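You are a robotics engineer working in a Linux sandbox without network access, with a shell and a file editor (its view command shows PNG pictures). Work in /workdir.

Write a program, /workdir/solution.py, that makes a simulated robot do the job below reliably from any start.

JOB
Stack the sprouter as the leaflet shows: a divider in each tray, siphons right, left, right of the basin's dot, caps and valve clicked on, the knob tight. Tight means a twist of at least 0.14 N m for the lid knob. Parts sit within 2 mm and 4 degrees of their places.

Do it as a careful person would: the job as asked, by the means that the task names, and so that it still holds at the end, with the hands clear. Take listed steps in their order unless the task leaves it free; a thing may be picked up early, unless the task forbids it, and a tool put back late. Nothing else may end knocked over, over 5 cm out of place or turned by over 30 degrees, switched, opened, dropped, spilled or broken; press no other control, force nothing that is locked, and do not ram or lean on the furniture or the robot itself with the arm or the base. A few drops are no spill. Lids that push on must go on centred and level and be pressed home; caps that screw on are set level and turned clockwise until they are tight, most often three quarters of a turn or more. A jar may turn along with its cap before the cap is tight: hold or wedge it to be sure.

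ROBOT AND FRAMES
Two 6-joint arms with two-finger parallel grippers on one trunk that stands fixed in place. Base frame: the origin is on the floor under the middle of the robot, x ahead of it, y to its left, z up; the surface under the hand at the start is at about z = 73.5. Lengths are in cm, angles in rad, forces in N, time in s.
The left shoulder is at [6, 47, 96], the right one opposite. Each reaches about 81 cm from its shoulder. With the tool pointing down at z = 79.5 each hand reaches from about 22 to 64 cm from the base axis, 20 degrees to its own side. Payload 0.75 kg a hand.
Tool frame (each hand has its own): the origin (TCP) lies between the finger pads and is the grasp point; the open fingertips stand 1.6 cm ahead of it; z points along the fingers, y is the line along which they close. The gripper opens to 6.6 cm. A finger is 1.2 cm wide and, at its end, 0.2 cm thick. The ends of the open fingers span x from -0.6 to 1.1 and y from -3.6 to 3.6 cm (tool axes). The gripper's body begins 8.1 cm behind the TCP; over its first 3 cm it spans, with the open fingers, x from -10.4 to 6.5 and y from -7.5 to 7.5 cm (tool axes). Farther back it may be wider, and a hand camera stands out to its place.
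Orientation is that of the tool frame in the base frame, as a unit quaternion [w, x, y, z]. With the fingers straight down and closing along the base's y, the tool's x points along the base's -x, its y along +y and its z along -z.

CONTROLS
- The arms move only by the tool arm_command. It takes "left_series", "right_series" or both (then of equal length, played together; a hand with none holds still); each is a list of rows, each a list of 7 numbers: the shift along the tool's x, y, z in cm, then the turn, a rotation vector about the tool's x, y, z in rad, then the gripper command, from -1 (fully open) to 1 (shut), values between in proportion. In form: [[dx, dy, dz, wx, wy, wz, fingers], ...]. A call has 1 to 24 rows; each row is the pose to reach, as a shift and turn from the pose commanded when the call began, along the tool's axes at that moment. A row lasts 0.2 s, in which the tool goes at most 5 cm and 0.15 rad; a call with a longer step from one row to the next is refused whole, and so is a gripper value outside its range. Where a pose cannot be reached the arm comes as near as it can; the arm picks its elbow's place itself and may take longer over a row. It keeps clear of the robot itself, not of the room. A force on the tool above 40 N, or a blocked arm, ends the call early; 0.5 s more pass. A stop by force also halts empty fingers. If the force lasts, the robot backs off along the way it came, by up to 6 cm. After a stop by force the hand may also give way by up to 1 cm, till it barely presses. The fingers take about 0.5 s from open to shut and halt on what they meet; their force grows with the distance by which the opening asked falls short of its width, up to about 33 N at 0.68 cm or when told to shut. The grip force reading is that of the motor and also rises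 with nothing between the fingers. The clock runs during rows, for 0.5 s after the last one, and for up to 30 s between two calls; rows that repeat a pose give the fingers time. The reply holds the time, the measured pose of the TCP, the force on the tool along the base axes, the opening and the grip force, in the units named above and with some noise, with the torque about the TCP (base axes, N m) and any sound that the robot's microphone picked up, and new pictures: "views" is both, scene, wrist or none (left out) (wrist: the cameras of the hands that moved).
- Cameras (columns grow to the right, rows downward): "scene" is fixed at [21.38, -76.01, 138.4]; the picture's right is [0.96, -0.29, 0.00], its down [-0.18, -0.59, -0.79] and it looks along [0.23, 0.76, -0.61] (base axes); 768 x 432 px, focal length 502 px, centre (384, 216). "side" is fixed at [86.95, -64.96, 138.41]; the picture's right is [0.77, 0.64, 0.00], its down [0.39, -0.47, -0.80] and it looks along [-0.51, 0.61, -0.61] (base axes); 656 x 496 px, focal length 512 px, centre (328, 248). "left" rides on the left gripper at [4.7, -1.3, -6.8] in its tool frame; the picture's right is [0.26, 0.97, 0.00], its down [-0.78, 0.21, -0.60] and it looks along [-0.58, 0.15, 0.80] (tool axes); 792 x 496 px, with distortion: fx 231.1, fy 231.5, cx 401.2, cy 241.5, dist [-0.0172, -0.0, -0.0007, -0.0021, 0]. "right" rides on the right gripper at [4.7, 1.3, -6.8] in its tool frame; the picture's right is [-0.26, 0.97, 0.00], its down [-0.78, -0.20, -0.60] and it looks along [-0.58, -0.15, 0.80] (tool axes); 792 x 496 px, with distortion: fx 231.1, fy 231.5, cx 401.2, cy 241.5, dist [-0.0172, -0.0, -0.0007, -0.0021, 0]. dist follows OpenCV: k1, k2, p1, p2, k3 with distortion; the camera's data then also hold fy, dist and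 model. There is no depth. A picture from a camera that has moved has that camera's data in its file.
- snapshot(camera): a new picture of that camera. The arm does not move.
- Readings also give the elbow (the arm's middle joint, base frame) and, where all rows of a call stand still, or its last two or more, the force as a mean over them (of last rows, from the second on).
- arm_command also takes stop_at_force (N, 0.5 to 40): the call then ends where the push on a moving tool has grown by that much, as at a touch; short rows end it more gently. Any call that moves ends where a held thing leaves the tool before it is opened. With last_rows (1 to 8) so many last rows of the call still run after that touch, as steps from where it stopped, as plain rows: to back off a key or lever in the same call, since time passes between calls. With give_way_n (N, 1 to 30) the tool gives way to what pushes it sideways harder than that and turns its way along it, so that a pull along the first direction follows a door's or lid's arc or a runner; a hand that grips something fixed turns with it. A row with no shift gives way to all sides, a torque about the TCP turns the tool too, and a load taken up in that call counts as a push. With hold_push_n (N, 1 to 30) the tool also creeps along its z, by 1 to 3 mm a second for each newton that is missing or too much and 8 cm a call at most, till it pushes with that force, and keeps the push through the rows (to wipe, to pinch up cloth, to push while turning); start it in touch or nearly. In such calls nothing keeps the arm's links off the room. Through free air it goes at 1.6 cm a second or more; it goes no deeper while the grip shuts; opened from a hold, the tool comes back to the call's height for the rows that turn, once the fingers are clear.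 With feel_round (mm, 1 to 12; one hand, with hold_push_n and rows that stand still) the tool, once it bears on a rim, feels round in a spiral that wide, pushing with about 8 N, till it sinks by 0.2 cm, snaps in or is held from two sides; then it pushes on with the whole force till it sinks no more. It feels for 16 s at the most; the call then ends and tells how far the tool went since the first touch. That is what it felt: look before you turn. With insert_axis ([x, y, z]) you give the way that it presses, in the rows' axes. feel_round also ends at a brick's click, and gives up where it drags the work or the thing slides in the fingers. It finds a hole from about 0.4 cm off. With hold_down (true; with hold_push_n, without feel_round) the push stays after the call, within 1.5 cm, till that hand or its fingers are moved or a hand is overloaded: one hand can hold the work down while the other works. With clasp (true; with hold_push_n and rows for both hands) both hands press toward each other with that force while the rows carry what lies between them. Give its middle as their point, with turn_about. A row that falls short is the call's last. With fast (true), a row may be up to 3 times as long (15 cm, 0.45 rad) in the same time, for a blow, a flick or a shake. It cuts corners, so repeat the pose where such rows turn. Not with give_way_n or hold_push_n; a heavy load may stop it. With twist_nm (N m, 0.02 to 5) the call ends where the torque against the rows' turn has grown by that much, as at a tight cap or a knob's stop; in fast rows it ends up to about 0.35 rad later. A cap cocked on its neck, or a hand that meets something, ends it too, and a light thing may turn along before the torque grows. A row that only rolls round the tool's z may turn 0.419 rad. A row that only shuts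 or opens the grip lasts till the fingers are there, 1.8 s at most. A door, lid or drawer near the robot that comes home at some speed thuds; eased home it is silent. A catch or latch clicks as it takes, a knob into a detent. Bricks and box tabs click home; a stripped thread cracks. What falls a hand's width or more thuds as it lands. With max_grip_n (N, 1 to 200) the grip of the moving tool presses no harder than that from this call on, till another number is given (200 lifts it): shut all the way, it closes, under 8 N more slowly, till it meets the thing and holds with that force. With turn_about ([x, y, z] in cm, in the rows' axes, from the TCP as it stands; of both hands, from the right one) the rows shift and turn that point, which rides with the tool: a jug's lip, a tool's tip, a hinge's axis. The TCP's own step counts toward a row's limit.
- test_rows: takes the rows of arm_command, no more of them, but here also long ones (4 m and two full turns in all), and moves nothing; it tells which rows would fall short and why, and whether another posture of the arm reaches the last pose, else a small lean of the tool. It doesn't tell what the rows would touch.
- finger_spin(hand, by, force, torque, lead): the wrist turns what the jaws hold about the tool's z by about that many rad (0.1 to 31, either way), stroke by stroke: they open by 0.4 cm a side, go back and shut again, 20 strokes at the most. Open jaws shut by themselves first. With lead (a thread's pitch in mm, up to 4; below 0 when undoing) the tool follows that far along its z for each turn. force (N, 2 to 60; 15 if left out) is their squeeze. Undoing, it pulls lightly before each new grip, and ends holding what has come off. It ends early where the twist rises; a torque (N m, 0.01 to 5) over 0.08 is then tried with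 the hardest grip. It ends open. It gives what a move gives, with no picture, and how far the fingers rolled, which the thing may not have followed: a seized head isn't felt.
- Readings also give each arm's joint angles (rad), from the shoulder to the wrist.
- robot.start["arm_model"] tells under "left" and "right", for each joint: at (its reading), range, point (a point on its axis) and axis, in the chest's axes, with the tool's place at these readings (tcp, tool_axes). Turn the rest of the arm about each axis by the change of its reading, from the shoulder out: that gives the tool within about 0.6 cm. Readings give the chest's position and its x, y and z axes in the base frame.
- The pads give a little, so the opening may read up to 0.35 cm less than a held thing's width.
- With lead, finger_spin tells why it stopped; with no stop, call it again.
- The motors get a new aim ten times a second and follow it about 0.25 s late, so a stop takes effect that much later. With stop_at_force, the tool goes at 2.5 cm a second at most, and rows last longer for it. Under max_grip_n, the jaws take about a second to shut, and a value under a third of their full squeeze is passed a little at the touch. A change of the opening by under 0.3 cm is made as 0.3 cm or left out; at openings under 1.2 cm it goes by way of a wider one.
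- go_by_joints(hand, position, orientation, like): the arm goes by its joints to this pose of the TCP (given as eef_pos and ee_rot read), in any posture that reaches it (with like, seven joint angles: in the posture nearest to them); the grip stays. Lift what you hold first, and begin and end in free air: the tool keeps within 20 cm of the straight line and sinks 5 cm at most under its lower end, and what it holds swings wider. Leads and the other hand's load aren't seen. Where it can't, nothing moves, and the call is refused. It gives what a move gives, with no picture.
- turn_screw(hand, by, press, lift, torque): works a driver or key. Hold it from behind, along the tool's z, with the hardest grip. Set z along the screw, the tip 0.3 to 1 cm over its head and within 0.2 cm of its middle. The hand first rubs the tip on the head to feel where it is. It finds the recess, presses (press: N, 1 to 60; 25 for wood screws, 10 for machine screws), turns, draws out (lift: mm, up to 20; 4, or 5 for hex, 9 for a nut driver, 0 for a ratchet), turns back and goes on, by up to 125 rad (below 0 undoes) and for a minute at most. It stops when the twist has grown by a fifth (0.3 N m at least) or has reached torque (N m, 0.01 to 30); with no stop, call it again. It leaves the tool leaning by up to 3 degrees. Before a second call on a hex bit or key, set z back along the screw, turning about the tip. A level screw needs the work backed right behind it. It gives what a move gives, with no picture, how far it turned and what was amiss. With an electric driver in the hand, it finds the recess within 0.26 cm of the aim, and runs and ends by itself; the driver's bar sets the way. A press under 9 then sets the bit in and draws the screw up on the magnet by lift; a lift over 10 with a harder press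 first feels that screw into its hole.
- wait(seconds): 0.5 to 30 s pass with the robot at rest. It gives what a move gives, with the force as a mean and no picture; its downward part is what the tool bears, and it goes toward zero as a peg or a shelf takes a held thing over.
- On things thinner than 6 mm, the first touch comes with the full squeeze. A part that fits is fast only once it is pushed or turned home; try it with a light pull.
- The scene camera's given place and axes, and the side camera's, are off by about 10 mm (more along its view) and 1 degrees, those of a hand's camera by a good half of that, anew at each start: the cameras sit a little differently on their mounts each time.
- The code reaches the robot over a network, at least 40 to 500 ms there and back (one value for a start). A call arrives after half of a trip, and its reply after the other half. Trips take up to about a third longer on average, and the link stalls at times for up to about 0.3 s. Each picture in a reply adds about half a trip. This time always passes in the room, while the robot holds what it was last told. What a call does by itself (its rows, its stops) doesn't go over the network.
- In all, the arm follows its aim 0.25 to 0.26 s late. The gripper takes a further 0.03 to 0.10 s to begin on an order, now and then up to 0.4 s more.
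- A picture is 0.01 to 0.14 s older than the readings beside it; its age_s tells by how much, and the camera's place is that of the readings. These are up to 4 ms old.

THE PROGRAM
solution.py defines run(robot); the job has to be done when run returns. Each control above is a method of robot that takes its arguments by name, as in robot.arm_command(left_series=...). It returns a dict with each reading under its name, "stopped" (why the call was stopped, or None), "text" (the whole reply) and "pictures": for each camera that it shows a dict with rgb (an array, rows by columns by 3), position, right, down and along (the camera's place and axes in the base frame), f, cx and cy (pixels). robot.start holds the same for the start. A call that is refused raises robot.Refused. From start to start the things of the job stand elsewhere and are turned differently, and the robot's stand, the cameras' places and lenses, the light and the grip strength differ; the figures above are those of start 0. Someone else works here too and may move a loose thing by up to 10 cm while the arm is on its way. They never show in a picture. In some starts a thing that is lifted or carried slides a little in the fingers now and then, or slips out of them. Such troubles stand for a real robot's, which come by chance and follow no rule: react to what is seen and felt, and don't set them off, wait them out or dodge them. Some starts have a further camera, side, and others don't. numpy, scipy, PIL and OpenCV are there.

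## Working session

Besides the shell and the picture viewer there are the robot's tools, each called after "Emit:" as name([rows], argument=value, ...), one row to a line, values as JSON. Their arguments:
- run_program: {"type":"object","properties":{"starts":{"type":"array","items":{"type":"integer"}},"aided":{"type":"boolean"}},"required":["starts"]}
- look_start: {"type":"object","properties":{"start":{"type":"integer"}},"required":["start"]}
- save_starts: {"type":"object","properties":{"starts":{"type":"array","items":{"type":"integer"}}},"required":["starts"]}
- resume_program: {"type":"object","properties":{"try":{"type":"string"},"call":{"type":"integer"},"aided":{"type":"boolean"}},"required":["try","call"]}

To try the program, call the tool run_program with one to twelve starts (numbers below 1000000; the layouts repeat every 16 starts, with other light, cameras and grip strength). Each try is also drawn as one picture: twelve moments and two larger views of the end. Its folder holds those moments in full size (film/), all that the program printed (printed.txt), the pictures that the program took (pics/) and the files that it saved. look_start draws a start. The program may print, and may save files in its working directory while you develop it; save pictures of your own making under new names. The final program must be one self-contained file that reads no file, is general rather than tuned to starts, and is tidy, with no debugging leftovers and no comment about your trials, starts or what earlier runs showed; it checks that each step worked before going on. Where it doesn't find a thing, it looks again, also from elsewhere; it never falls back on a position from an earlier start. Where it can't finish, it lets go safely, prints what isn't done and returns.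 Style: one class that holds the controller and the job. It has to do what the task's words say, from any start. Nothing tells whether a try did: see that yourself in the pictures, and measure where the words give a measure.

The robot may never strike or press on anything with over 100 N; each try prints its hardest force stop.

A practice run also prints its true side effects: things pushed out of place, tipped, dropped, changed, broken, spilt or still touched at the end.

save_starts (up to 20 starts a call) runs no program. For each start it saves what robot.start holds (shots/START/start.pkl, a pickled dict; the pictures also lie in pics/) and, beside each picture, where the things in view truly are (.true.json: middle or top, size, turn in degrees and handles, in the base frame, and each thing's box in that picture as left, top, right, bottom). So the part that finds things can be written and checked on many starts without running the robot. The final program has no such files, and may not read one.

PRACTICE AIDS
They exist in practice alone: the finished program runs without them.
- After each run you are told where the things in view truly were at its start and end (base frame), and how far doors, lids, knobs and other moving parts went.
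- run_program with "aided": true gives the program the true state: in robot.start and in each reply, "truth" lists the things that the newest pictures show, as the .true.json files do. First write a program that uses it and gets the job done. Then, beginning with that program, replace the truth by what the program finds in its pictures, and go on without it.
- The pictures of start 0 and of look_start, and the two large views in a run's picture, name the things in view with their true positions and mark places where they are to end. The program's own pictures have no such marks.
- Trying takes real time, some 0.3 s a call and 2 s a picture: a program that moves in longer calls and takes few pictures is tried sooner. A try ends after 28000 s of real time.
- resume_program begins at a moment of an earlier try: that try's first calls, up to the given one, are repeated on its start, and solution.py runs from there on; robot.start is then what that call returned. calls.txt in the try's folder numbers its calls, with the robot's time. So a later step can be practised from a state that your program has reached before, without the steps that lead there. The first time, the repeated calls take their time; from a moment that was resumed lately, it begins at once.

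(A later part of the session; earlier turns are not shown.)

```bash
cd /workdir; cat src/a_head.py src/b_shapes.py
```

```text
"""Stacks the tiered sprouter with two arms, guided by the hand cameras."""
from functools import lru_cache
from itertools import islice, product
from operator import itemgetter

import cv2
import numpy as np
from scipy.optimize import least_squares
from scipy.spatial.transform import Rotation

DEG = np.pi / 180
HANDS = ('left', 'right')
SIDE = {'left': 1, 'right': -1}
UP = np.array([0., 0., 1.])
inv = np.linalg.inv
norm = np.linalg.norm
first = itemgetter(0)


class Record:
    """A bundle of named values."""

    def __init__(self, **values):
        vars(self).update(values)


def rot(vector):
    return cv2.Rodrigues(np.array(vector, float))[0]


def turn_of(matrix):
    return cv2.Rodrigues(matrix[:3, :3])[0][:, 0]


def frame(place=(0, 0, 0), axes=None):
    pose = np.eye(4)
    pose[:3, 3] = place
    if axes is not None:
        pose[:3, :3] = axes
    return pose


def spun(angle, axis=2):
    """The pose that is turned about one of the axes."""
    c, s = np.cos(angle), np.sin(angle)
    a, b = (axis + 1) % 3, (axis + 2) % 3
    pose = np.eye(4)
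    pose[a, a], pose[a, b], pose[b, a], pose[b, b] = c, -s, s, c
    return pose


def pose_of(step):
    return frame(step[:3], rot(step[3:]))


def step_of(pose):
    return np.r_[pose[:3, 3], turn_of(pose)]


def carried(pose, points):
    return np.asarray(points) @ pose[:3, :3].T + pose[:3, 3]


def raised(pose, height):
    return frame((0, 0, height)) @ pose


def unit(vectors):
    return vectors / np.maximum(norm(vectors, axis=-1, keepdims=True), 1e-9)


def heading(vector):
    return np.arctan2(vector[1], vector[0])


def tilt_of(pose):
    return np.arccos(np.clip(pose[2, 2], -1, 1))


def turns(pose, count):
    return [pose @ spun(2 * np.pi * index / count) for index in range(count)]


def along(place, axis):
    """The pose of a round part with this axis; where it lies, its x points up."""
    side = unit(np.cross(axis, UP)) if abs(axis[2]) < .9 else unit(np.cross(axis, [1, 0, 0]))
    return frame(place, np.array([np.cross(side, axis), side, axis]).T)


# The arm: joint axes, link offsets (cm), the joints' working ranges and what weighs on the links (link, cm, kg).
SHOULDER = {hand: np.array([6., 47. * SIDE[hand], 96.]) for hand in HANDS}
AXES = (2, 1, 1, 2, 1, 2)
LINKS = ((0, 0, 0), (0, 0, 0), (5.955, 0, 30), (0, 0, 20), (0, 0, 10), (0, 0, 19.98))
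WORKING = np.array([[-2, 2], [-1.6, 1.17], [.45, 2.9], [-1.8, 1.8], [.25, 2.1], [-2.95, 2.95]])
MASSES = ((1, (2, 0, 20), .8), (2, (0, 0, 10), .32), (3, (0, 0, 5), .41), (4, (0, 0, 4), .11),
          (5, (-1.5, 0, -11.5), .6))
DOWN = np.diag([-1., 1., -1., 1.])
# The least moves that friction allows the joints; the shoulder alone, and the wrist's joints.
LEAST_MOVE = np.array([.003, .004, .006, .002, .002, .002])
PITCH = np.array([0, 1, 0, 0, 0, 0])
WRIST = np.array([0, 0, 0, 1, 1, 1])


def link_poses(hand, joints):
    """The poses of the six links; the last one is the tool's."""
    pose, poses = frame(SHOULDER[hand]), []
    for angle, axis, offset in zip(joints, AXES, LINKS):
        link = spun(angle, axis)
        link[:3, 3] = offset
        pose = pose @ link
        poses.append(pose)
    return poses


def tool_pose(hand, joints):
    return link_poses(hand, joints)[-1]


def joints_for(hand, pose):
    """The joint angles with the elbow up, or None where the pose is too far."""
    wrist = pose[:3, 3] - LINKS[5][2] * pose[:3, 2] - SHOULDER[hand]
    upper, offset = np.hypot(LINKS[2][0], LINKS[2][2]), np.arctan2(LINKS[2][0], LINKS[2][2])
    fore = LINKS[3][2] + LINKS[4][2]
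    cosine = (wrist @ wrist - upper ** 2 - fore ** 2) / (2 * upper * fore)
    if abs(cosine) > 1:
        return None
    bend = np.arccos(cosine)
    waist, elbow = heading(wrist), bend + offset
    shoulder = (np.arctan2(norm(wrist[:2]), wrist[2]) - offset
                - np.arctan2(fore * np.sin(bend), upper + fore * np.cos(bend)))
    rest = (spun(waist) @ spun(shoulder + elbow, 1))[:3, :3].T @ pose[:3, :3]
    return np.array([waist, shoulder, elbow, np.arctan2(rest[1, 2], rest[0, 2]),
                     np.arccos(np.clip(rest[2, 2], -1, 1)), np.arctan2(rest[2, 1], -rest[2, 0])])


def jacobian(hand, joints, point):
    """How a point of the tool (base frame) moves with each joint: 3 x 6, cm per rad."""
    return np.array([np.cross(link[:3, axis], point - link[:3, 3])
                     for link, axis in zip(link_poses(hand, joints), AXES)]).T


def weight_torques(hand, joints):
    links, torques = link_poses(hand, joints), np.zeros(6)
    axes = np.array([link[:3, axis] for link, axis in zip(links, AXES)])
    origins = np.array([link[:3, 3] for link in links])
    for index, centre, mass in MASSES:
        arms = carried(links[index], centre) - origins
        torques[:index + 1] += .0981 * mass * (axes[:, 1] * arms[:, 0] - axes[:, 0] * arms[:, 1])[:index + 1]
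    return torques


def lag_of(hand, joints, ways, push=0.):
    """How far the joints come to rest from their aims after moving these ways, with the tool pushing down."""
    torques = weight_torques(hand, joints) + push / 100 * jacobian(hand, joints, tool_pose(hand, joints)[:3, 3])[2]
    return (torques * [0, 2.8, 2.55, 10, 9, 0] - ways * (2.7 + abs(torques) * [0, 1.55, 1.2, 0, 0, 0])) / 1000


def strain_of(joints):
    """How awkward a posture is; infinite where the arm can't work in it."""
    if joints is None:
        return np.inf
    room = np.minimum(joints - WORKING[:, 0], WORKING[:, 1] - joints)
    return np.inf if room.min() < 0 else (np.maximum(1 - room / .4, 0) ** 2).sum() + .1 * joints[3] ** 2


def reaches(pose):
    """How far a pose lies from the shoulders, seen from above."""
    return [norm(pose[:2, 3] - SHOULDER[hand][:2]) for hand in HANDS]


def leaning(place, yaw=0., lean=0., towards=0.):
    """A tool pose that points down, turned by yaw, with the fingers leaning out towards a heading."""
    return frame(place) @ spun(towards) @ spun(-lean, 1) @ spun(yaw - towards) @ DOWN


def square(half, z, corner=.6):
    """The outline of a square with rounded corners."""
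    angles = (np.arange(4)[:, None] + np.linspace(0, 1, 5)).ravel() * np.pi / 2
    middles = np.repeat([[1, 1], [-1, 1], [-1, -1], [1, -1]], 5, axis=0) * (half - corner)
    return np.c_[middles + corner * np.c_[np.cos(angles), np.sin(angles)], np.full(20, z)]


def rings(*profile):
    """Points of a round body, from pairs of radius and height."""
    angles = np.arange(32) * np.pi / 16
    return np.vstack([np.c_[r * np.cos(angles), r * np.sin(angles), np.full(32, z)] for r, z in profile])


def block(xs, ys, zs):
    return np.stack(np.meshgrid(xs, ys, zs, indexing='ij'), -1).reshape(-1, 3).astype(float)


def box(outer, inner, height, floor):
    """The solids of an open square box: four walls and a floor, each as a middle and half sizes."""
    middle, half = (outer + inner) / 2, (outer - inner) / 2
    return [(s * middle, 0, 0, half, outer, height / 2) for s in (1, -1)] + [
        (0, s * middle, 0, outer, half, height / 2) for s in (1, -1)] + [
        (0, 0, (floor - height) / 2, outer, outer, floor / 2)]


def rim_edges(height):
    """The edges of a tray or the tank: the rim's outside and inside, and the outline of the walls."""
    shoulder = square(5.806, height / 2 - .03, .52)
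    return [(shoulder, 1), (square(5.497, height / 2 - .11, .25), -1),
            (np.vstack([shoulder, square(5.806, .68 - height / 2, .52)]), 1)]


def round_edges(*profile):
    """The edges of a round part: its outline, and the shoulder under its top."""
    return [(rings(*profile), 1), (rings(profile[1]), 1)]


# The parts, each about its middle. An edge is the outline of a convex set of points, with the sign of the
# step in the part's colour from outside to inside; crisp is the share of the edges that a good fit meets.
SIPHON = 2.8
KINDS = {
    'basin': Record(colour='green', size=(12.6, 12.6, 4.), crisp=.5, solids=box(6.3, 5.5, 4., .5),
                    edges=[(np.vstack([square(6.37, 1.75, .93), square(6.17, 2., .73)]), 1),
                           (square(5.49, 1.9, .2), -1)]),
    'tray': Record(colour='white', size=(11.6, 11.6, 3.6), crisp=.6, edges=rim_edges(3.6),
                   solids=box(5.8, 5.5, 3.6, .7) + [(SIPHON, 0, -.6, .4, .4, .55), (0, 5.3, 0, .5, .2, 1.3),
                                                    (0, -5.3, 0, .5, .2, 1.3)]),
    'tank': Record(colour='blue', size=(11.6, 11.6, 4.6), crisp=.6, solids=box(5.8, 5.5, 4.6, .7),
                   edges=rim_edges(4.6)),
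    'lid': Record(colour='green', size=(11.6, 11.6, 3.3), crisp=.65,
                  solids=[(0, 0, -1.25, 5.8, 5.8, .4), (0, 0, .4, 1, 1, 1.25)],
                  edges=[(np.vstack([square(5.79, -.85, .53), square(5.78, -1.14, .53)]), 1)]),
    'divider': Record(colour='green', size=(.3, 10.9, 2.2), crisp=.55, solids=[(0, 0, 0, .15, 5.45, 1.1)],
                      edges=[(block([-.15, .15], [-5.35, 5.35], [-1.03, 1.09]), 1)]),
    'cap': Record(colour='red', size=(1.6, 1.6, 2.), crisp=.55, solids=[(0, 0, 0, .75, .75, 1)],
                  edges=round_edges((.79, -.98), (.79, .825), (.6, 1.))),
    'valve': Record(colour='yellow', size=(2., 2., 2.8), crisp=.5, solids=[(0, 0, 0, .95, .95, 1.4)],
                    edges=round_edges((.995, -1.37), (.978, 1.25), (.77, 1.4))),
    'knob': Record(colour='white', size=(3.2, 3.2, 2.8), crisp=.38, solids=[(0, 0, 0, 1.5, 1.5, 1.4)],
                   edges=round_edges((1.56, 0.), (1.57, 1.15), (1.32, 1.4))),
}
# In the fingers' shade the knob may be lighter or darker than what lies behind it.
HELD_EDGES = {'knob': [(rings((1.57, 0), (1.56, 1.1), (1.25, 1.4)), 0), (rings((1.25, 1.4)), 0)]}

COUNTS = {'basin': 1, 'tank': 1, 'tray': 3, 'lid': 1, 'divider': 3, 'cap': 3, 'valve': 1, 'knob': 1}
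ROOM = 18
SURE = .25
HOLE = .25
ROUND = ('cap', 'valve', 'knob')
BOXES = ('basin', 'tray', 'tank')
LEANS = (0, 12, -12, 24, -24, 36, -36)

# How strongly a pixel shows a colour, and whether it has that colour at all.
STRENGTH = {
    'green': lambda r, g, b: 2 * g - r - b,
    'blue': lambda r, g, b: 2 * b - r - g,
    'red': lambda r, g, b: r - g,
    'yellow': lambda r, g, b: .5 * (r + g) - 1.55 * b,
    'white': lambda r, g, b: np.minimum(np.minimum(r, g), b),
    'light': lambda r, g, b: .3 * r + .6 * g + .1 * b,
    'black': lambda r, g, b: -2.5 * np.minimum((r + g + b) / 3, 130),
}
HAS_COLOUR = {
    'green': lambda r, g, b: g > 1.2 * np.maximum(r, b) + 3,
    'blue': lambda r, g, b: (b > 1.4 * g) & (b > r + 15),
    'red': lambda r, g, b: r > 1.9 * g + 15,
    'yellow': lambda r, g, b: (g > 2.1 * b + 8) & (r > g) & (r < 1.7 * g),
    'white': lambda r, g, b: (abs(b - r) < .11 * g) & (abs(2 * g - r - b) < .14 * g) & (g > 70),
    'wood': lambda r, g, b: (r > 1.05 * g) & (r < 1.6 * g) & (b < .88 * g) & (b > .48 * g) & (g > 35),
    'board': lambda r, g, b: (b - r > .11 * g) & (r > .6 * g) & (b > g) & (b < 1.35 * g) & (g > 35),
}

# A finger in the tool frame, y counted from its pad: sections of z, x from, x to, y from, y to.
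FINGER = ((1.6, -.05, .95, 0, .2), (-2, -1.3, 1.95, .1, 1.7), (-4, -2, 2.55, .2, 2.8), (-6, -2.4, 3.5, .3, 3),
          (-7, -2.4, 1, .3, 7))
# Its sharp edges, as a start, an end and a direction away from the finger.
FINGER_EDGES = (((.945, .2, 1.58), (1.566, 1.457, -1.42), (0, 1, 0)),
                ((-.035, 0, 1.58), (-1.8, .48, -3.42), (-1, 0, 0)),
                ((.1, 0, 1.58), (.8, 0, 1.58), (0, 0, 1)))
# The bracket on the gripper's back, as x and z along its outline.
BRACKET = ((-4.5, -11), (-6.3, -11), (-8.2, -10.3), (-10.2, -9.5), (-10.8, -10.6), (-11.3, -11.8), (-10, -13.5))
TIP = .45
# The x and z of the upper front edge of the platform that carries the arms.
PLATFORM = (17.3, 83.3)
FULL_OPENING = 6.6
# The plan of the table: cell size, and the x and y of each cell.
CELL = .4
PLAN = np.stack(np.meshgrid(np.arange(16, 78, CELL), np.arange(-70, 74, CELL), indexing='ij'), -1)


def usual_mount(hand):
    """Where a hand's camera sits in its tool frame, before the fingers tell better."""
    s = SIDE[hand]
    axes = np.array([[.256 * s, .967, 0], [-.775, .205 * s, -.597], [-.577, .153 * s, .802]]).T
    return frame((4.76, -1.27 * s, -6.76), Rotation.from_matrix(axes).as_matrix())


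def pixels(lens, points):
    """Where points in a camera's frame show in its picture."""
    fx, fy, cx, cy, k1, k2, p1, p2, k3 = lens
    depth = np.maximum(points[..., 2], .2)
    x, y = np.clip(points[..., 0] / depth, -30, 30), np.clip(points[..., 1] / depth, -30, 30)
    r = np.minimum(x * x + y * y, 6)
    gain = 1 + r * (k1 + r * (k2 + r * k3))
    return np.stack([(x * gain + 2 * p1 * x * y + p2 * (r + 2 * x * x)) * fx + cx,
                     (y * gain + 2 * p2 * x * y + p1 * (r + 2 * y * y)) * fy + cy], -1)


def sampled(image, places, border=cv2.BORDER_REPLICATE):
    places = np.asarray(places, np.float32)
    values = cv2.remap(image, places if places.ndim == 3 else places[None], None, cv2.INTER_LINEAR,
                       borderMode=border)
    return values if places.ndim == 3 else values[0]


def outline(points, count):
    """Samples the outline of a convex set (camera frame): places, and directions along it."""
    flat = (points[:, :2] / np.maximum(points[:, 2:], .2) * 1000).astype(np.float32)
    order = cv2.convexHull(flat, returnPoints=False)[:, 0]
    loop = points[np.r_[order, order[0]]]
    sides = np.diff(loop, axis=0)
    lengths = norm(sides, axis=1)
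    ends = np.cumsum(lengths)
    along = (np.arange(count) + .5) / count * ends[-1]
    index = np.searchsorted(ends, along)
    directions = unit(sides)[index]
    return loop[index + 1] - directions * (ends[index] - along)[:, None], directions


def corners(kind):
    return block(*np.outer(KINDS[kind].size, [-.5, .5]))


@lru_cache(None)
def hand_points(opening):
    """Points on the fingers, the gripper's body and the cameras, in the tool frame."""
    table = np.array(FINGER)[::-1]
    across = np.linspace(-2.4, 2.4, 5)
    points = [block([-2.4, 1], np.linspace(-7.5, 7.5, 11), [-7.5]), block([4, 6.5], across, [-6.5, -9]),
              block([-4, 0, 4], [-4, 0, 4], [-13, -18, -23])] + [block([x], across, [z]) for x, z in BRACKET]
    for z in np.r_[1.6:-1.5:-.4, -2:-6.1:-.8]:
        back, front, inner, outer = (np.interp(z, table[:, 0], column) for column in table.T[1:])
        section = block(np.linspace(back, front, 4), np.linspace(inner, outer, 2 + (z < -1)) + opening / 2, [z])
        points += [section, section * [1, -1, 1]]
    return np.vstack(points)


def gap_between(points, parts):
    """The least distance from the points to the solids of the parts."""
    gap = 5.
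    for part in parts:
        local = carried(inv(part.pose), points)
        local = local[(abs(local) < np.array(KINDS[part.kind].size) / 2 + gap).all(1)]
        if len(local):
            solids = np.array(KINDS[part.kind].solids)[:, None]
            beyond = abs(local - solids[..., :3]) - solids[..., 3:]
            gap = min(gap, (norm(np.maximum(beyond, 0), axis=2) + np.minimum(beyond.max(2), 0)).min())
    return gap


# Where a hand looks from to survey its side: x, y outwards and lean in degrees.
SURVEY = ((31, 42, 0), (36, 42, 15), (43, 42, 28), (43, 16, 28), (36, 16, 15), (31, 16, 0))
# Where its camera stands round the basin, where in the picture it has the basin, and the wrist's roll.
CIRCLE = ((-8, 10, 22, 0, 0), (-14, 6, 18, 0, -1.4), (-10, 30, 30, -.6, -2.4), (-16, 18, 16, .5, -.7),
          (-20, 10, 30, -.5, 1), (0, 14, 20, 0, 1.6), (4, 26, 24, .6, 2.6))
# Where the table is searched.
SWEEP = block([37, 56], np.arange(-55, 56, 22), [0])
# The leaflet's steps: a part, its place in the frame of the last tier, and the side of a tray's siphon.
STEPS = (('tray', (0, 0, 3.3), 1), ('cap', (SIPHON, 0, .05), 0), ('divider', (0, 0, -.1), 0),
         ('tray', (0, 0, 3.1), -1), ('cap', (SIPHON, 0, .05), 0), ('divider', (0, 0, -.1), 0),
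         ('tray', (0, 0, 3.1), 1), ('cap', (SIPHON, 0, .05), 0), ('divider', (0, 0, -.1), 0),
         ('tank', (0, 0, 3.6), 0), ('valve', (0, 0, .15), 0), ('lid', (0, 0, 3.45), 0), ('knob', (0, 0, 2.5), 0))
# How far over its place a part meets what it goes into or onto.
ENTRY = {'tray': .5, 'tank': .5, 'lid': .5, 'divider': 2.4, 'cap': .9, 'valve': .65, 'knob': .55}
# How far over its place it may seem to be once it has gone in.
SEATED = {'tray': .27, 'tank': .27, 'lid': .27, 'divider': .4, 'cap': .6, 'valve': .4, 'knob': .27}
# Where else, in cm, a part is tried that does not go in.
PROBES = ((0, 0, 0), (0, 0, 0), (.2, 0, 0), (0, .2, 0), (-.2, 0, 0), (0, -.2, 0))
# How far a held part may have slid in the fingers, and how readily that is believed.
SLIPS = ((0, 1), (.6, .8), (1.2, .7))
TIERS = (*BOXES, 'lid')
CLICKING = ('cap', 'valve')
CLICK_FORCES = (10, 16, 22, 28, 33)
# The knob's place on the lid when it is tight, the twist to reach (N m) and the length of the wrist's strokes.
KNOB_HOME = (0, 0, 2.05)
TIGHT = .3
STROKE = 4.8
# How far from its shoulder a hand can stand upright over the knob.
UPRIGHT_REACH = 54
TRIES = 12
```

```bash
cd /workdir; cat src/c_see.py src/d_find.py
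```

```text
class Mishap(Exception):
    """A step did not go as planned."""


class Sprouter:
    def __init__(self, robot):
        self.robot = robot
        self.random = np.random.default_rng(0)
        self.mount = {hand: usual_mount(hand) for hand in HANDS}
        self.errors = {hand: np.zeros(24) for hand in HANDS}
        self.gains = {hand: np.ones(3) for hand in HANDS}
        self.grip = {hand: -1. for hand in HANDS}
        self.extra_lag = {hand: np.zeros((2, 6)) for hand in HANDS}
        self.held = {hand: None for hand in HANDS}
        self.read, self.aim, self.latest, self.adrift = {}, {}, {}, set()
        self.parts, self.stack, self.lost = [], [], []
        self.heard, self.snug, self.tight = '', False, False
        self.table = 73.5
        self.top = np.ones(PLAN.shape[:2], np.float32)
        self.ground = self.boards = self.foreign = 0 * self.top
        self.note(robot.start)

    # ---- Pictures ----

    def true_pose(self, hand, read, errors=None, joints=None, torques=None):
        """Where the tool really is when it is read at a pose: stand, joint offsets, sag and hand."""
        stand, offsets, sag, wrist = (self.errors[hand] if errors is None else errors).reshape(4, 6)
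        joints = joints_for(hand, read) if joints is None else joints
        torques = weight_torques(hand, joints) if torques is None else torques
        pose = tool_pose(hand, joints + offsets + sag * torques) @ pose_of(wrist)
        return frame(SHOULDER[hand]) @ pose_of(stand) @ frame(-SHOULDER[hand]) @ pose

    def make_view(self, hand, picture, read, opening):
        lens = (picture['f'], picture.get('fy', picture['f']), picture['cx'], picture['cy'],
                *picture.get('dist', [0] * 5))
        view = Record(hand=hand, rgb=picture['rgb'], lens=lens, read=read, opening=opening, load=self.load(hand),
                      sighting=None)
        self.place_view(view)
        self.latest[hand] = view
        return view

    def load(self, hand):
        """The corners of what a hand holds, in the tool frame."""
        part = self.held[hand]
        return part and carried(part.in_hand, corners(part.kind))

    def place_view(self, view):
        """Sets a view's camera pose, and the mask of what the fingers leave clear."""
        view.tool = self.true_pose(view.hand, view.read)
        view.camera = view.tool @ self.mount[view.hand]
        view.layers = {}
        view.clear = np.zeros(view.rgb.shape[:2], np.uint8)
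        view.clear[2:-2, 2:-2] = 1
        sections = [block(s[1:3], np.add(s[3:], view.opening / 2), s[:1]) for s in FINGER]
        for side in (1, -1):
            for near, far in zip(sections, sections[1:]):
                self.cover(view, carried(view.tool, np.vstack([near, far]) * [1, side, 1]))
        if view.load is not None:
            self.cover(view, carried(view.tool, view.load))

    @staticmethod
    def cover(view, points, margin=3):
        """Marks the outline of these points as hiding what lies behind."""
        places = pixels(view.lens, carried(inv(view.camera), points))
        hull = cv2.convexHull(places.round().astype(np.int32))
        cv2.fillConvexPoly(view.clear, hull, 0)
        cv2.polylines(view.clear, [hull], True, 0, 2 * margin)

    def layer(self, view, colour, mask=False):
        if (colour, mask) not in view.layers:
            image = cv2.GaussianBlur(view.rgb.astype(np.float32), (0, 0), .9 if mask else .6)
            planes = [plane * np.float32(gain) for plane, gain in zip(cv2.split(image), self.gains[view.hand])]
            view.layers[colour, mask] = (HAS_COLOUR if mask else STRENGTH)[colour](*planes).astype(np.float32)
        return view.layers[colour, mask]

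    def balance(self, hand, views):
        """Sets a camera's colour gains from the brightest white that it sees."""
        colours = np.vstack([cv2.blur(view.rgb, (3, 3))[view.clear > 0][::5] for view in views])
        colours = colours[colours.max(1) < 250]
        self.gains[hand] = 220 / np.median(colours[colours.min(1) >= np.percentile(colours.min(1), 95)], axis=0)

    # ---- Fitting edges ----

    def probes(self, view, colour, points, directions, signs, pivot, span):
        """Looks across edges (camera frame; outside lies to their left) for steps in a colour.

        Gives the steps' heights at half pixels, and how far each edge shifts with a step of the pivot.
        """
        places = pixels(view.lens, points)
        along = unit(pixels(view.lens, points + .01 * directions) - places)
        outward = np.c_[along[:, 1], -along[:, 0]]
        line = places[:, None] + outward[:, None] * np.arange(-span - 1.5, span + 1.6, .5)[:, None]
        values = sampled(self.layer(view, colour), line) * signs[:, None]
        light = sampled(self.layer(view, 'light'), line)
        clear = sampled(view.clear, line, cv2.BORDER_CONSTANT)
        broad = np.maximum(values[:, :-6] - values[:, 6:], 0)
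        if not signs.any():
            colours = sampled(view.rgb, line).astype(np.float32)
            broad = norm(colours[:, :-6] - colours[:, 6:], axis=2) / 1.7
        sharp = np.maximum(values[:, 2:-4] - values[:, 4:-2], 0) + abs(light[:, 2:-4] - light[:, 4:-2])
        steps = np.sqrt(broad * sharp) * clear[:, :-6] * clear[:, 6:]
        pull = np.c_[outward, -(outward * points[:, :2]).sum(1) / points[:, 2]] * view.lens[0] / points[:, 2:]
        pull = pull @ pivot[:3, :3]
        shifts = np.c_[pull, np.cross(carried(inv(pivot), points), pull)]
        seen = (clear[:, 2 * span + 3] > 0) & (points[:, 2] > 1.5)
        return steps[seen], shifts[seen]

    def best_step(self, steps, shifts, spread):
        """Searches the range of spread for the step that puts the most edges on steps in colour."""
        middle = steps.shape[1] // 2
        merit = np.pad(steps ** 2 / (steps ** 2 + 150) * (1 + steps / 150), ((0, 0), (1, 1))).astype(np.float32)
        starts = np.arange(len(steps)) * merit.shape[1]
        mean, root = np.zeros(6), np.diag(spread)
        for _ in range(5):
            blur = max(1., .6 * np.median(norm(shifts @ root, axis=1)))
            table = cv2.GaussianBlur(merit, (6 * int(blur) + 1, 1), blur, borderType=cv2.BORDER_CONSTANT) * blur
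            tries = mean + self.random.normal(size=(1200, 6)) @ root.T
            index = np.clip((2 * tries @ shifts.T + middle + 1.5).astype(int), 0, merit.shape[1] - 1)
            scores = table.ravel()[index + starts].mean(1) * np.exp(-.01 * ((tries / spread) ** 2).sum(1))
            best = tries[np.argsort(-scores)[:30]]
            mean, root = best.mean(0), np.linalg.cholesky(1.3 * np.cov(best.T) + np.diag((.02 * spread) ** 2))
        return mean

    @staticmethod
    def settle_step(steps, shifts, spread, moved):
        """Least squares on the nearest steps in colour. Gives the step, its covariance and each edge's merit."""
        middle, rows = steps.shape[1] // 2, np.arange(len(steps))
        offsets = (np.arange(steps.shape[1]) - middle) / 2
        peaks = np.zeros_like(steps)
        peaks[:, 1:-1] = steps[:, 1:-1] * ((steps[:, 1:-1] >= steps[:, :-2]) & (steps[:, 1:-1] > steps[:, 2:]))
        index = np.clip((peaks / (1 + (offsets / 2) ** 2)).argmax(1), 1, steps.shape[1] - 2)
        before, height, after = steps[rows, index - 1], peaks[rows, index], steps[rows, index + 1]
        misses = offsets[index] + np.clip((after - before) / (4 * (2 * height - before - after) + 1e-6), -.3, .3)
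        strength = height ** 2 / (height ** 2 + 100)
        step = np.zeros(6)
        for scale in (1.5, 1, .6, .5, .5):
            merit = strength / (1 + ((misses - shifts @ step) / scale) ** 2)
            weights = merit * min(1, 40 / len(steps)) / .3 ** 2
            information = shifts.T @ (shifts * weights[:, None]) + np.diag(spread ** -2.)
            step = np.linalg.solve(information, shifts.T @ (weights * misses) - moved / spread ** 2)
        return step, inv(information), merit

    def align(self, pose, views, colour, edges_in, spread, axes=None, search=True):
        """Moves a pose, within spread along the axes, till its edges lie on those in the pictures."""
        spread, moved = np.array(spread, float), np.zeros(6)
        axes = np.eye(3) if axes is None else axes
        found = Record(pose=pose, support=0., seen=0., covariance=np.diag(spread ** 2), merit=0.)
        for scope in (1, .3, 0, 0, 0) if search else (0, 0, 0):
            pivot = frame(pose[:3, 3], axes)
            near = min(norm(view.camera[:3, 3] - pose[:3, 3]) for view in views)
            span = int(np.clip(scope * 3 * views[0].lens[0] * (spread[:3].max() + 4 * spread[3:].max()) / near, 4, 60))
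            edges = [edges_in(view, inv(view.camera) @ pose) for view in views]
            probes = [self.probes(view, colour, *edge, inv(view.camera) @ pivot, span)
                      for view, edge in zip(views, edges)]
            steps, shifts = (np.vstack(column) for column in zip(*probes))
            if len(steps) < 8:
                return found
            if scope:
                thin = slice(None, None, 1 + len(steps) // 250)
                step = self.best_step(steps[thin], shifts[thin], spread * scope)
            else:
                step, covariance, merit = self.settle_step(steps, shifts, spread, moved)
            pose, moved = pivot @ pose_of(step) @ inv(pivot) @ pose, moved + step
        return Record(pose=pose, support=merit.mean(), merit=merit.sum(), covariance=covariance,
                      seen=len(steps) / len(edges[0][0]))

    def fit(self, kind, pose, views, spread, own_edges=None, **options):
        """Fits a part's edges to the views; flat edges show from the part's top only."""
        shape = KINDS[kind]
        count = 80 if shape.size[1] > 5 else 40

        def edges_in(_, relative):
            edges = [(points, sign) for points, sign in own_edges or shape.edges
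                     if np.ptp(points[:, 2]) or points[0, 2] < inv(relative)[2, 3]]
            loops = [outline(carried(relative, points), count) for points, _ in edges]
            signs = np.repeat([sign for _, sign in edges], count)
            return (*(np.vstack(column) for column in zip(*loops)), signs)

        return self.align(pose, views, shape.colour, edges_in, spread, **options)

    def find_mount(self, hand, views):
        """Finds the camera's place on the hand from the edges of the open fingers."""
        blend = np.percentile([view.rgb for view in views], 75, axis=0, method='nearest')
        view = Record(hand=hand, rgb=blend, lens=views[0].lens, camera=np.eye(4), layers={},
                      clear=np.ones(blend.shape[:2], np.uint8))
        points, directions, outward = [], [], []
        for side in (1, -1):
            for start, end, away in np.array(FINGER_EDGES) * [1, side, 1]:
                along = np.linspace(.05, .95, 8 + int(6 * norm(end - start)))[:, None]
                points.append(start + along * (end - start) + [0, side * views[0].opening / 2, 0])
                directions.append(unit(end - start) + 0 * along)
                outward.append(away + 0 * along)
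        points, directions, outward = np.vstack(points), np.vstack(directions), np.vstack(outward)

        def edges_in(_, relative):
            places, along, away = carried(relative, points), directions @ relative[:3, :3].T, outward @ relative[:3, :3].T
            return places, along * np.sign((np.cross(away, along) * places).sum(1))[:, None], np.ones(len(places))

        spread = [.35, .35, .8, .007, .007, .007]
        fits = [self.align(frame((0, 0, depth)) @ inv(usual_mount(hand)), [view], 'black', edges_in, spread)
                for depth in (-1, 0, 1)]
        best = max(fits, key=lambda found: found.merit)
        self.mount[hand] = inv(best.pose)
        return best.support

    # ---- Finding things ----

    def plan_of(self, views, colour, height):
        """For each cell of the table's plan: the share of the views with the colour there, and how well it is seen."""
        votes, total = np.zeros((2, *PLAN.shape[:2]), np.float32)
        cells = np.dstack([PLAN, np.full(PLAN.shape[:2], height)]).astype(np.float32)
        for view in views:
            points = carried(inv(view.camera).astype(np.float32), cells)
            places = pixels(view.lens, points)
            steepness = np.maximum(view.camera[2, 3] - height, 0) / norm(points, axis=2)
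            weight = sampled(view.clear, places, cv2.BORDER_CONSTANT) * (points[..., 2] > 3) * steepness ** 4
            votes += weight * sampled(self.layer(view, colour, True), places)
            total += weight
        return votes / (total + 1e-4), total / (total + .02)

    def map_ground(self, views):
        """Maps the table top and the boards on it."""
        def patches(mask, reach, area):
            count, labels = cv2.connectedComponents(cv2.dilate(mask, np.ones((reach, reach))))
            cells = (cv2.findNonZero(mask * (labels == label)) for label in range(1, count))
            return [patch for patch in cells if len(patch) * CELL ** 2 > area]

        wood, board = (np.uint8(self.plan_of(views, colour, self.table + height)[0] > least)
                       for colour, height, least in (('wood', 0, .85), ('board', 1, .6)))
        self.top, self.boards = np.zeros((2, *wood.shape), np.float32)
        y, x, wide, deep = cv2.boundingRect(np.vstack(patches(cv2.erode(wood, np.ones((7, 7))), 1, 150)))
        self.top[max(0, x - 3):x + deep + 3, max(0, y - 3):y + wide + 3] = 1
        for cells in patches(cv2.morphologyEx(board * np.uint8(self.top), cv2.MORPH_OPEN, np.ones((2, 2))), 19, 40):
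            cv2.fillConvexPoly(self.boards, cv2.boxPoints(cv2.minAreaRect(cells)).round().astype(np.int32), 1)
        self.ground, self.foreign = self.boards, np.uint8(self.top * (wood == 0) * (self.boards == 0))

    def map_obstacles(self):
        """Raises the ground over what stands on the table and is no part."""
        for part in self.parts:
            if part not in self.lost:
                self.foreign[norm(PLAN - part.pose[:2, 3], axis=2) < .75 * norm(KINDS[part.kind].size)] = 0
        foreign = cv2.morphologyEx(self.foreign, cv2.MORPH_OPEN, np.ones((7, 7)))
        self.ground = self.boards + foreign * (1 + 2 * CELL * cv2.distanceTransform(foreign, cv2.DIST_L2, 3))

    def hints(self, kind, views, height, count):
        """Level poses at which the plan of the table looks most like a part of this kind."""
        shape = KINDS[kind]
        share, seen = self.plan_of(views, shape.colour, height)
        evidence = (2 * share - 1) * seen
        half, large = np.maximum(np.array(shape.size[:2]) / 2, .45), shape.size[1] > 5
        yaws = np.arange(0, 90 if half[0] == half[1] else 180, 8 if large else 180) * DEG
        offsets = np.arange(-24, 25) * CELL
        grid = block(offsets, offsets, [0]).reshape(49, 49, 3)
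        scores = []
        for yaw in yaws:
            beyond = (abs(carried(spun(-yaw), grid)[..., :2]) - half).max(2)
            inner, outer = 1. * (beyond < 0), 1. * ((beyond > .3) & (beyond < 1.5))
            kernel = (inner / inner.sum() - outer / outer.sum()) / 2
            scores.append(cv2.filter2D(evidence, -1, kernel.astype(np.float32), borderType=cv2.BORDER_CONSTANT))
        best, turn = np.max(scores, axis=0), np.argmax(scores, axis=0)
        best *= .4 + .6 * cv2.dilate(self.top, np.ones((7, 7))) * (self.ground < 4)
        poses = []
        while len(poses) < count and best.max() > .15:
            cell = np.unravel_index(best.argmax(), best.shape)
            poses.append(frame((*PLAN[cell], height)) @ spun(yaws[turn[cell]]))
            local = (PLAN - PLAN[cell]) @ poses[-1][:2, :2]
            best[(abs(local) < half + .8).all(2)] = 0
        return poses

    @staticmethod
    def views_on(place, views, count):
        """The views that show a place best."""
        def worth(view):
            point = carried(inv(view.camera), [place])
            clear = sampled(view.clear, pixels(view.lens, point), cv2.BORDER_CONSTANT)[0] * (point[0, 2] > 3)
            return (clear + .01) * (view.camera[2, 3] - place[2]) / norm(point) ** 2

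        return sorted(views, key=worth, reverse=True)[:count]

    def shown(self, view, colour, points, mask=False):
        """A colour's values at the points that a view shows."""
        points = carried(inv(view.camera), points)
        places = pixels(view.lens, points)
        clear = (sampled(view.clear, places, cv2.BORDER_CONSTANT) > 0) & (points[:, 2] > 1.5)
        return sampled(self.layer(view, colour, mask), places)[clear]

    def rate(self, kind, pose, views, spread, **options):
        """Fits a part, and scores the fit by its edges and its colour."""
        found = self.fit(kind, pose, views, spread, **options)
        body = block(*np.outer(KINDS[kind].size, [-.28, 0, .28])) * [1, 1, kind != 'lid'] - [0, 0, kind == 'lid']
        colour = np.hstack([self.shown(view, KINDS[kind].colour, carried(found.pose, body), True) for view in views])
        found.score = found.support * np.sqrt(colour.sum() / (len(colour) + 1)) * min(1, found.seen / .3)
        return found

    def examine(self, kind, hint, views, level=None):
        """The best fit near a hint, of the ways in which such a part can rest on the ground or at a level."""
        size, place = KINDS[kind].size, hint[:3, 3]
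        floor = np.r_[place[:2], level or min(self.table + 1, self.ground_under(place[None])[0])]
        views = self.views_on(place, views, 4)
        if kind not in ROUND:
            start = frame(floor + size[2] / 2 * UP, hint[:3, :3])
            tilts = (.01,) if kind == 'divider' else (.01, .1)
            fits = [self.rate(kind, start, views, [.7, .7, .15 + 3 * tilt, tilt, tilt, .08]) for tilt in tilts]
        else:
            starts = [along(floor + size[2] / 2 * UP, UP)] + [
                along(floor + size[0] / 2 * UP, spun(yaw * DEG)[:3, 0]) for yaw in range(0, 180, 45)]
            fits = [self.rate(kind, start, views, [.5, .5, .3, .02, .02, .25]) for start in starts]
        best = max(fits, key=lambda found: found.score)
        return self.rate(kind, best.pose, views, [.2, .2, .2, .03, .03, .03])

    @staticmethod
    def overlaps(kind, pose, parts):
        """Whether, seen from above, a part at this pose would take the room of one of these."""
        inner = carried(pose, block(*np.outer(KINDS[kind].size, [-.3, 0, .3]))) * [1, 1, 0]
        return any(np.all(abs(carried(inv(part.pose), inner + part.pose[2, 3] * UP))
                          < np.array(KINDS[part.kind].size) / 2 + .1, axis=1).any() for part in parts)

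    def find(self, kind, views, count, known, level=None):
        """Up to count parts of a kind that the views show, beside the known parts."""
        height = (level or self.table + .7) + (.7 if kind == 'lid' else KINDS[kind].size[2] / 2)
        hints = [hint for hint in self.hints(kind, views, height, count + 12) if not self.overlaps(kind, hint, known)]
        fits, parts = [self.examine(kind, hint, views, level) for hint in hints[:count + 4]], []
        for found in sorted(fits, key=lambda found: -found.score):
            if found.score > SURE and len(parts) < count and not self.overlaps(kind, found.pose, known + parts):
                parts.append(Record(kind=kind, pose=found.pose, score=found.score, sought=False))
        self.last_fits = fits
        for view in views:
            view.layers = {}
        return parts

    def sight(self, view, pose, spread):
        """Measures the basin in one view alone, for the calibration."""
        found = self.fit('basin', pose, [view], spread)
        view.sighting = None
        if found.support > .55 and found.seen > .55:
            covariance = found.covariance + np.diag([.04] * 3 + [.002] * 3) ** 2
            joints = joints_for(view.hand, view.read)
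            view.sighting = Record(relative=inv(view.camera) @ found.pose, support=found.support, joints=joints,
                                   torques=weight_torques(view.hand, joints),
                                   weights=np.linalg.cholesky(inv(covariance)).T)
        return view.sighting

    def adjust_arms(self, views, basin):
        """Finds the arms' errors with which all sightings show one level basin, and gives its pose."""
        usual = np.tile([.4, .4, .4, .008, .008, .008] + [.035] * 6 + [1e-5, .002, .004, .02, .015, .02]
                        + [.08, .08, .08, .003, .003, .003], 2)
        sighted = [view for view in views if view.sighting]

        def basin_at(x):
            return frame(x[48:51]) @ basin @ spun(x[51])

        def misses(x):
            errors, pose, rows = dict(zip(HANDS, x[:48].reshape(2, 24))), basin_at(x), []
            for view in sighted:
                seen = view.sighting
                tool = self.true_pose(view.hand, view.read, errors[view.hand], seen.joints, seen.torques)
                shown = tool @ self.mount[view.hand] @ seen.relative
                miss = seen.weights @ np.r_[shown[:3, 3] - pose[:3, 3], turn_of(shown[:3, :3] @ pose[:3, :3].T)]
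                rows.append(miss / (1 + miss @ miss / 12) ** .35)
            return np.r_[np.ravel(rows), x[:48] / usual]

        start = np.r_[self.errors['left'], self.errors['right'], np.zeros(4)]
        result = least_squares(misses, start, x_scale=np.r_[usual, 1, 1, 1, .05], max_nfev=15, ftol=1e-4)
        self.errors = dict(zip(HANDS, result.x[:48].reshape(2, 24)))
        for view in views:
            self.place_view(view)
        self.last_misses = norm(result.fun[:-48].reshape(-1, 6), axis=1)
        return basin_at(result.x)
```

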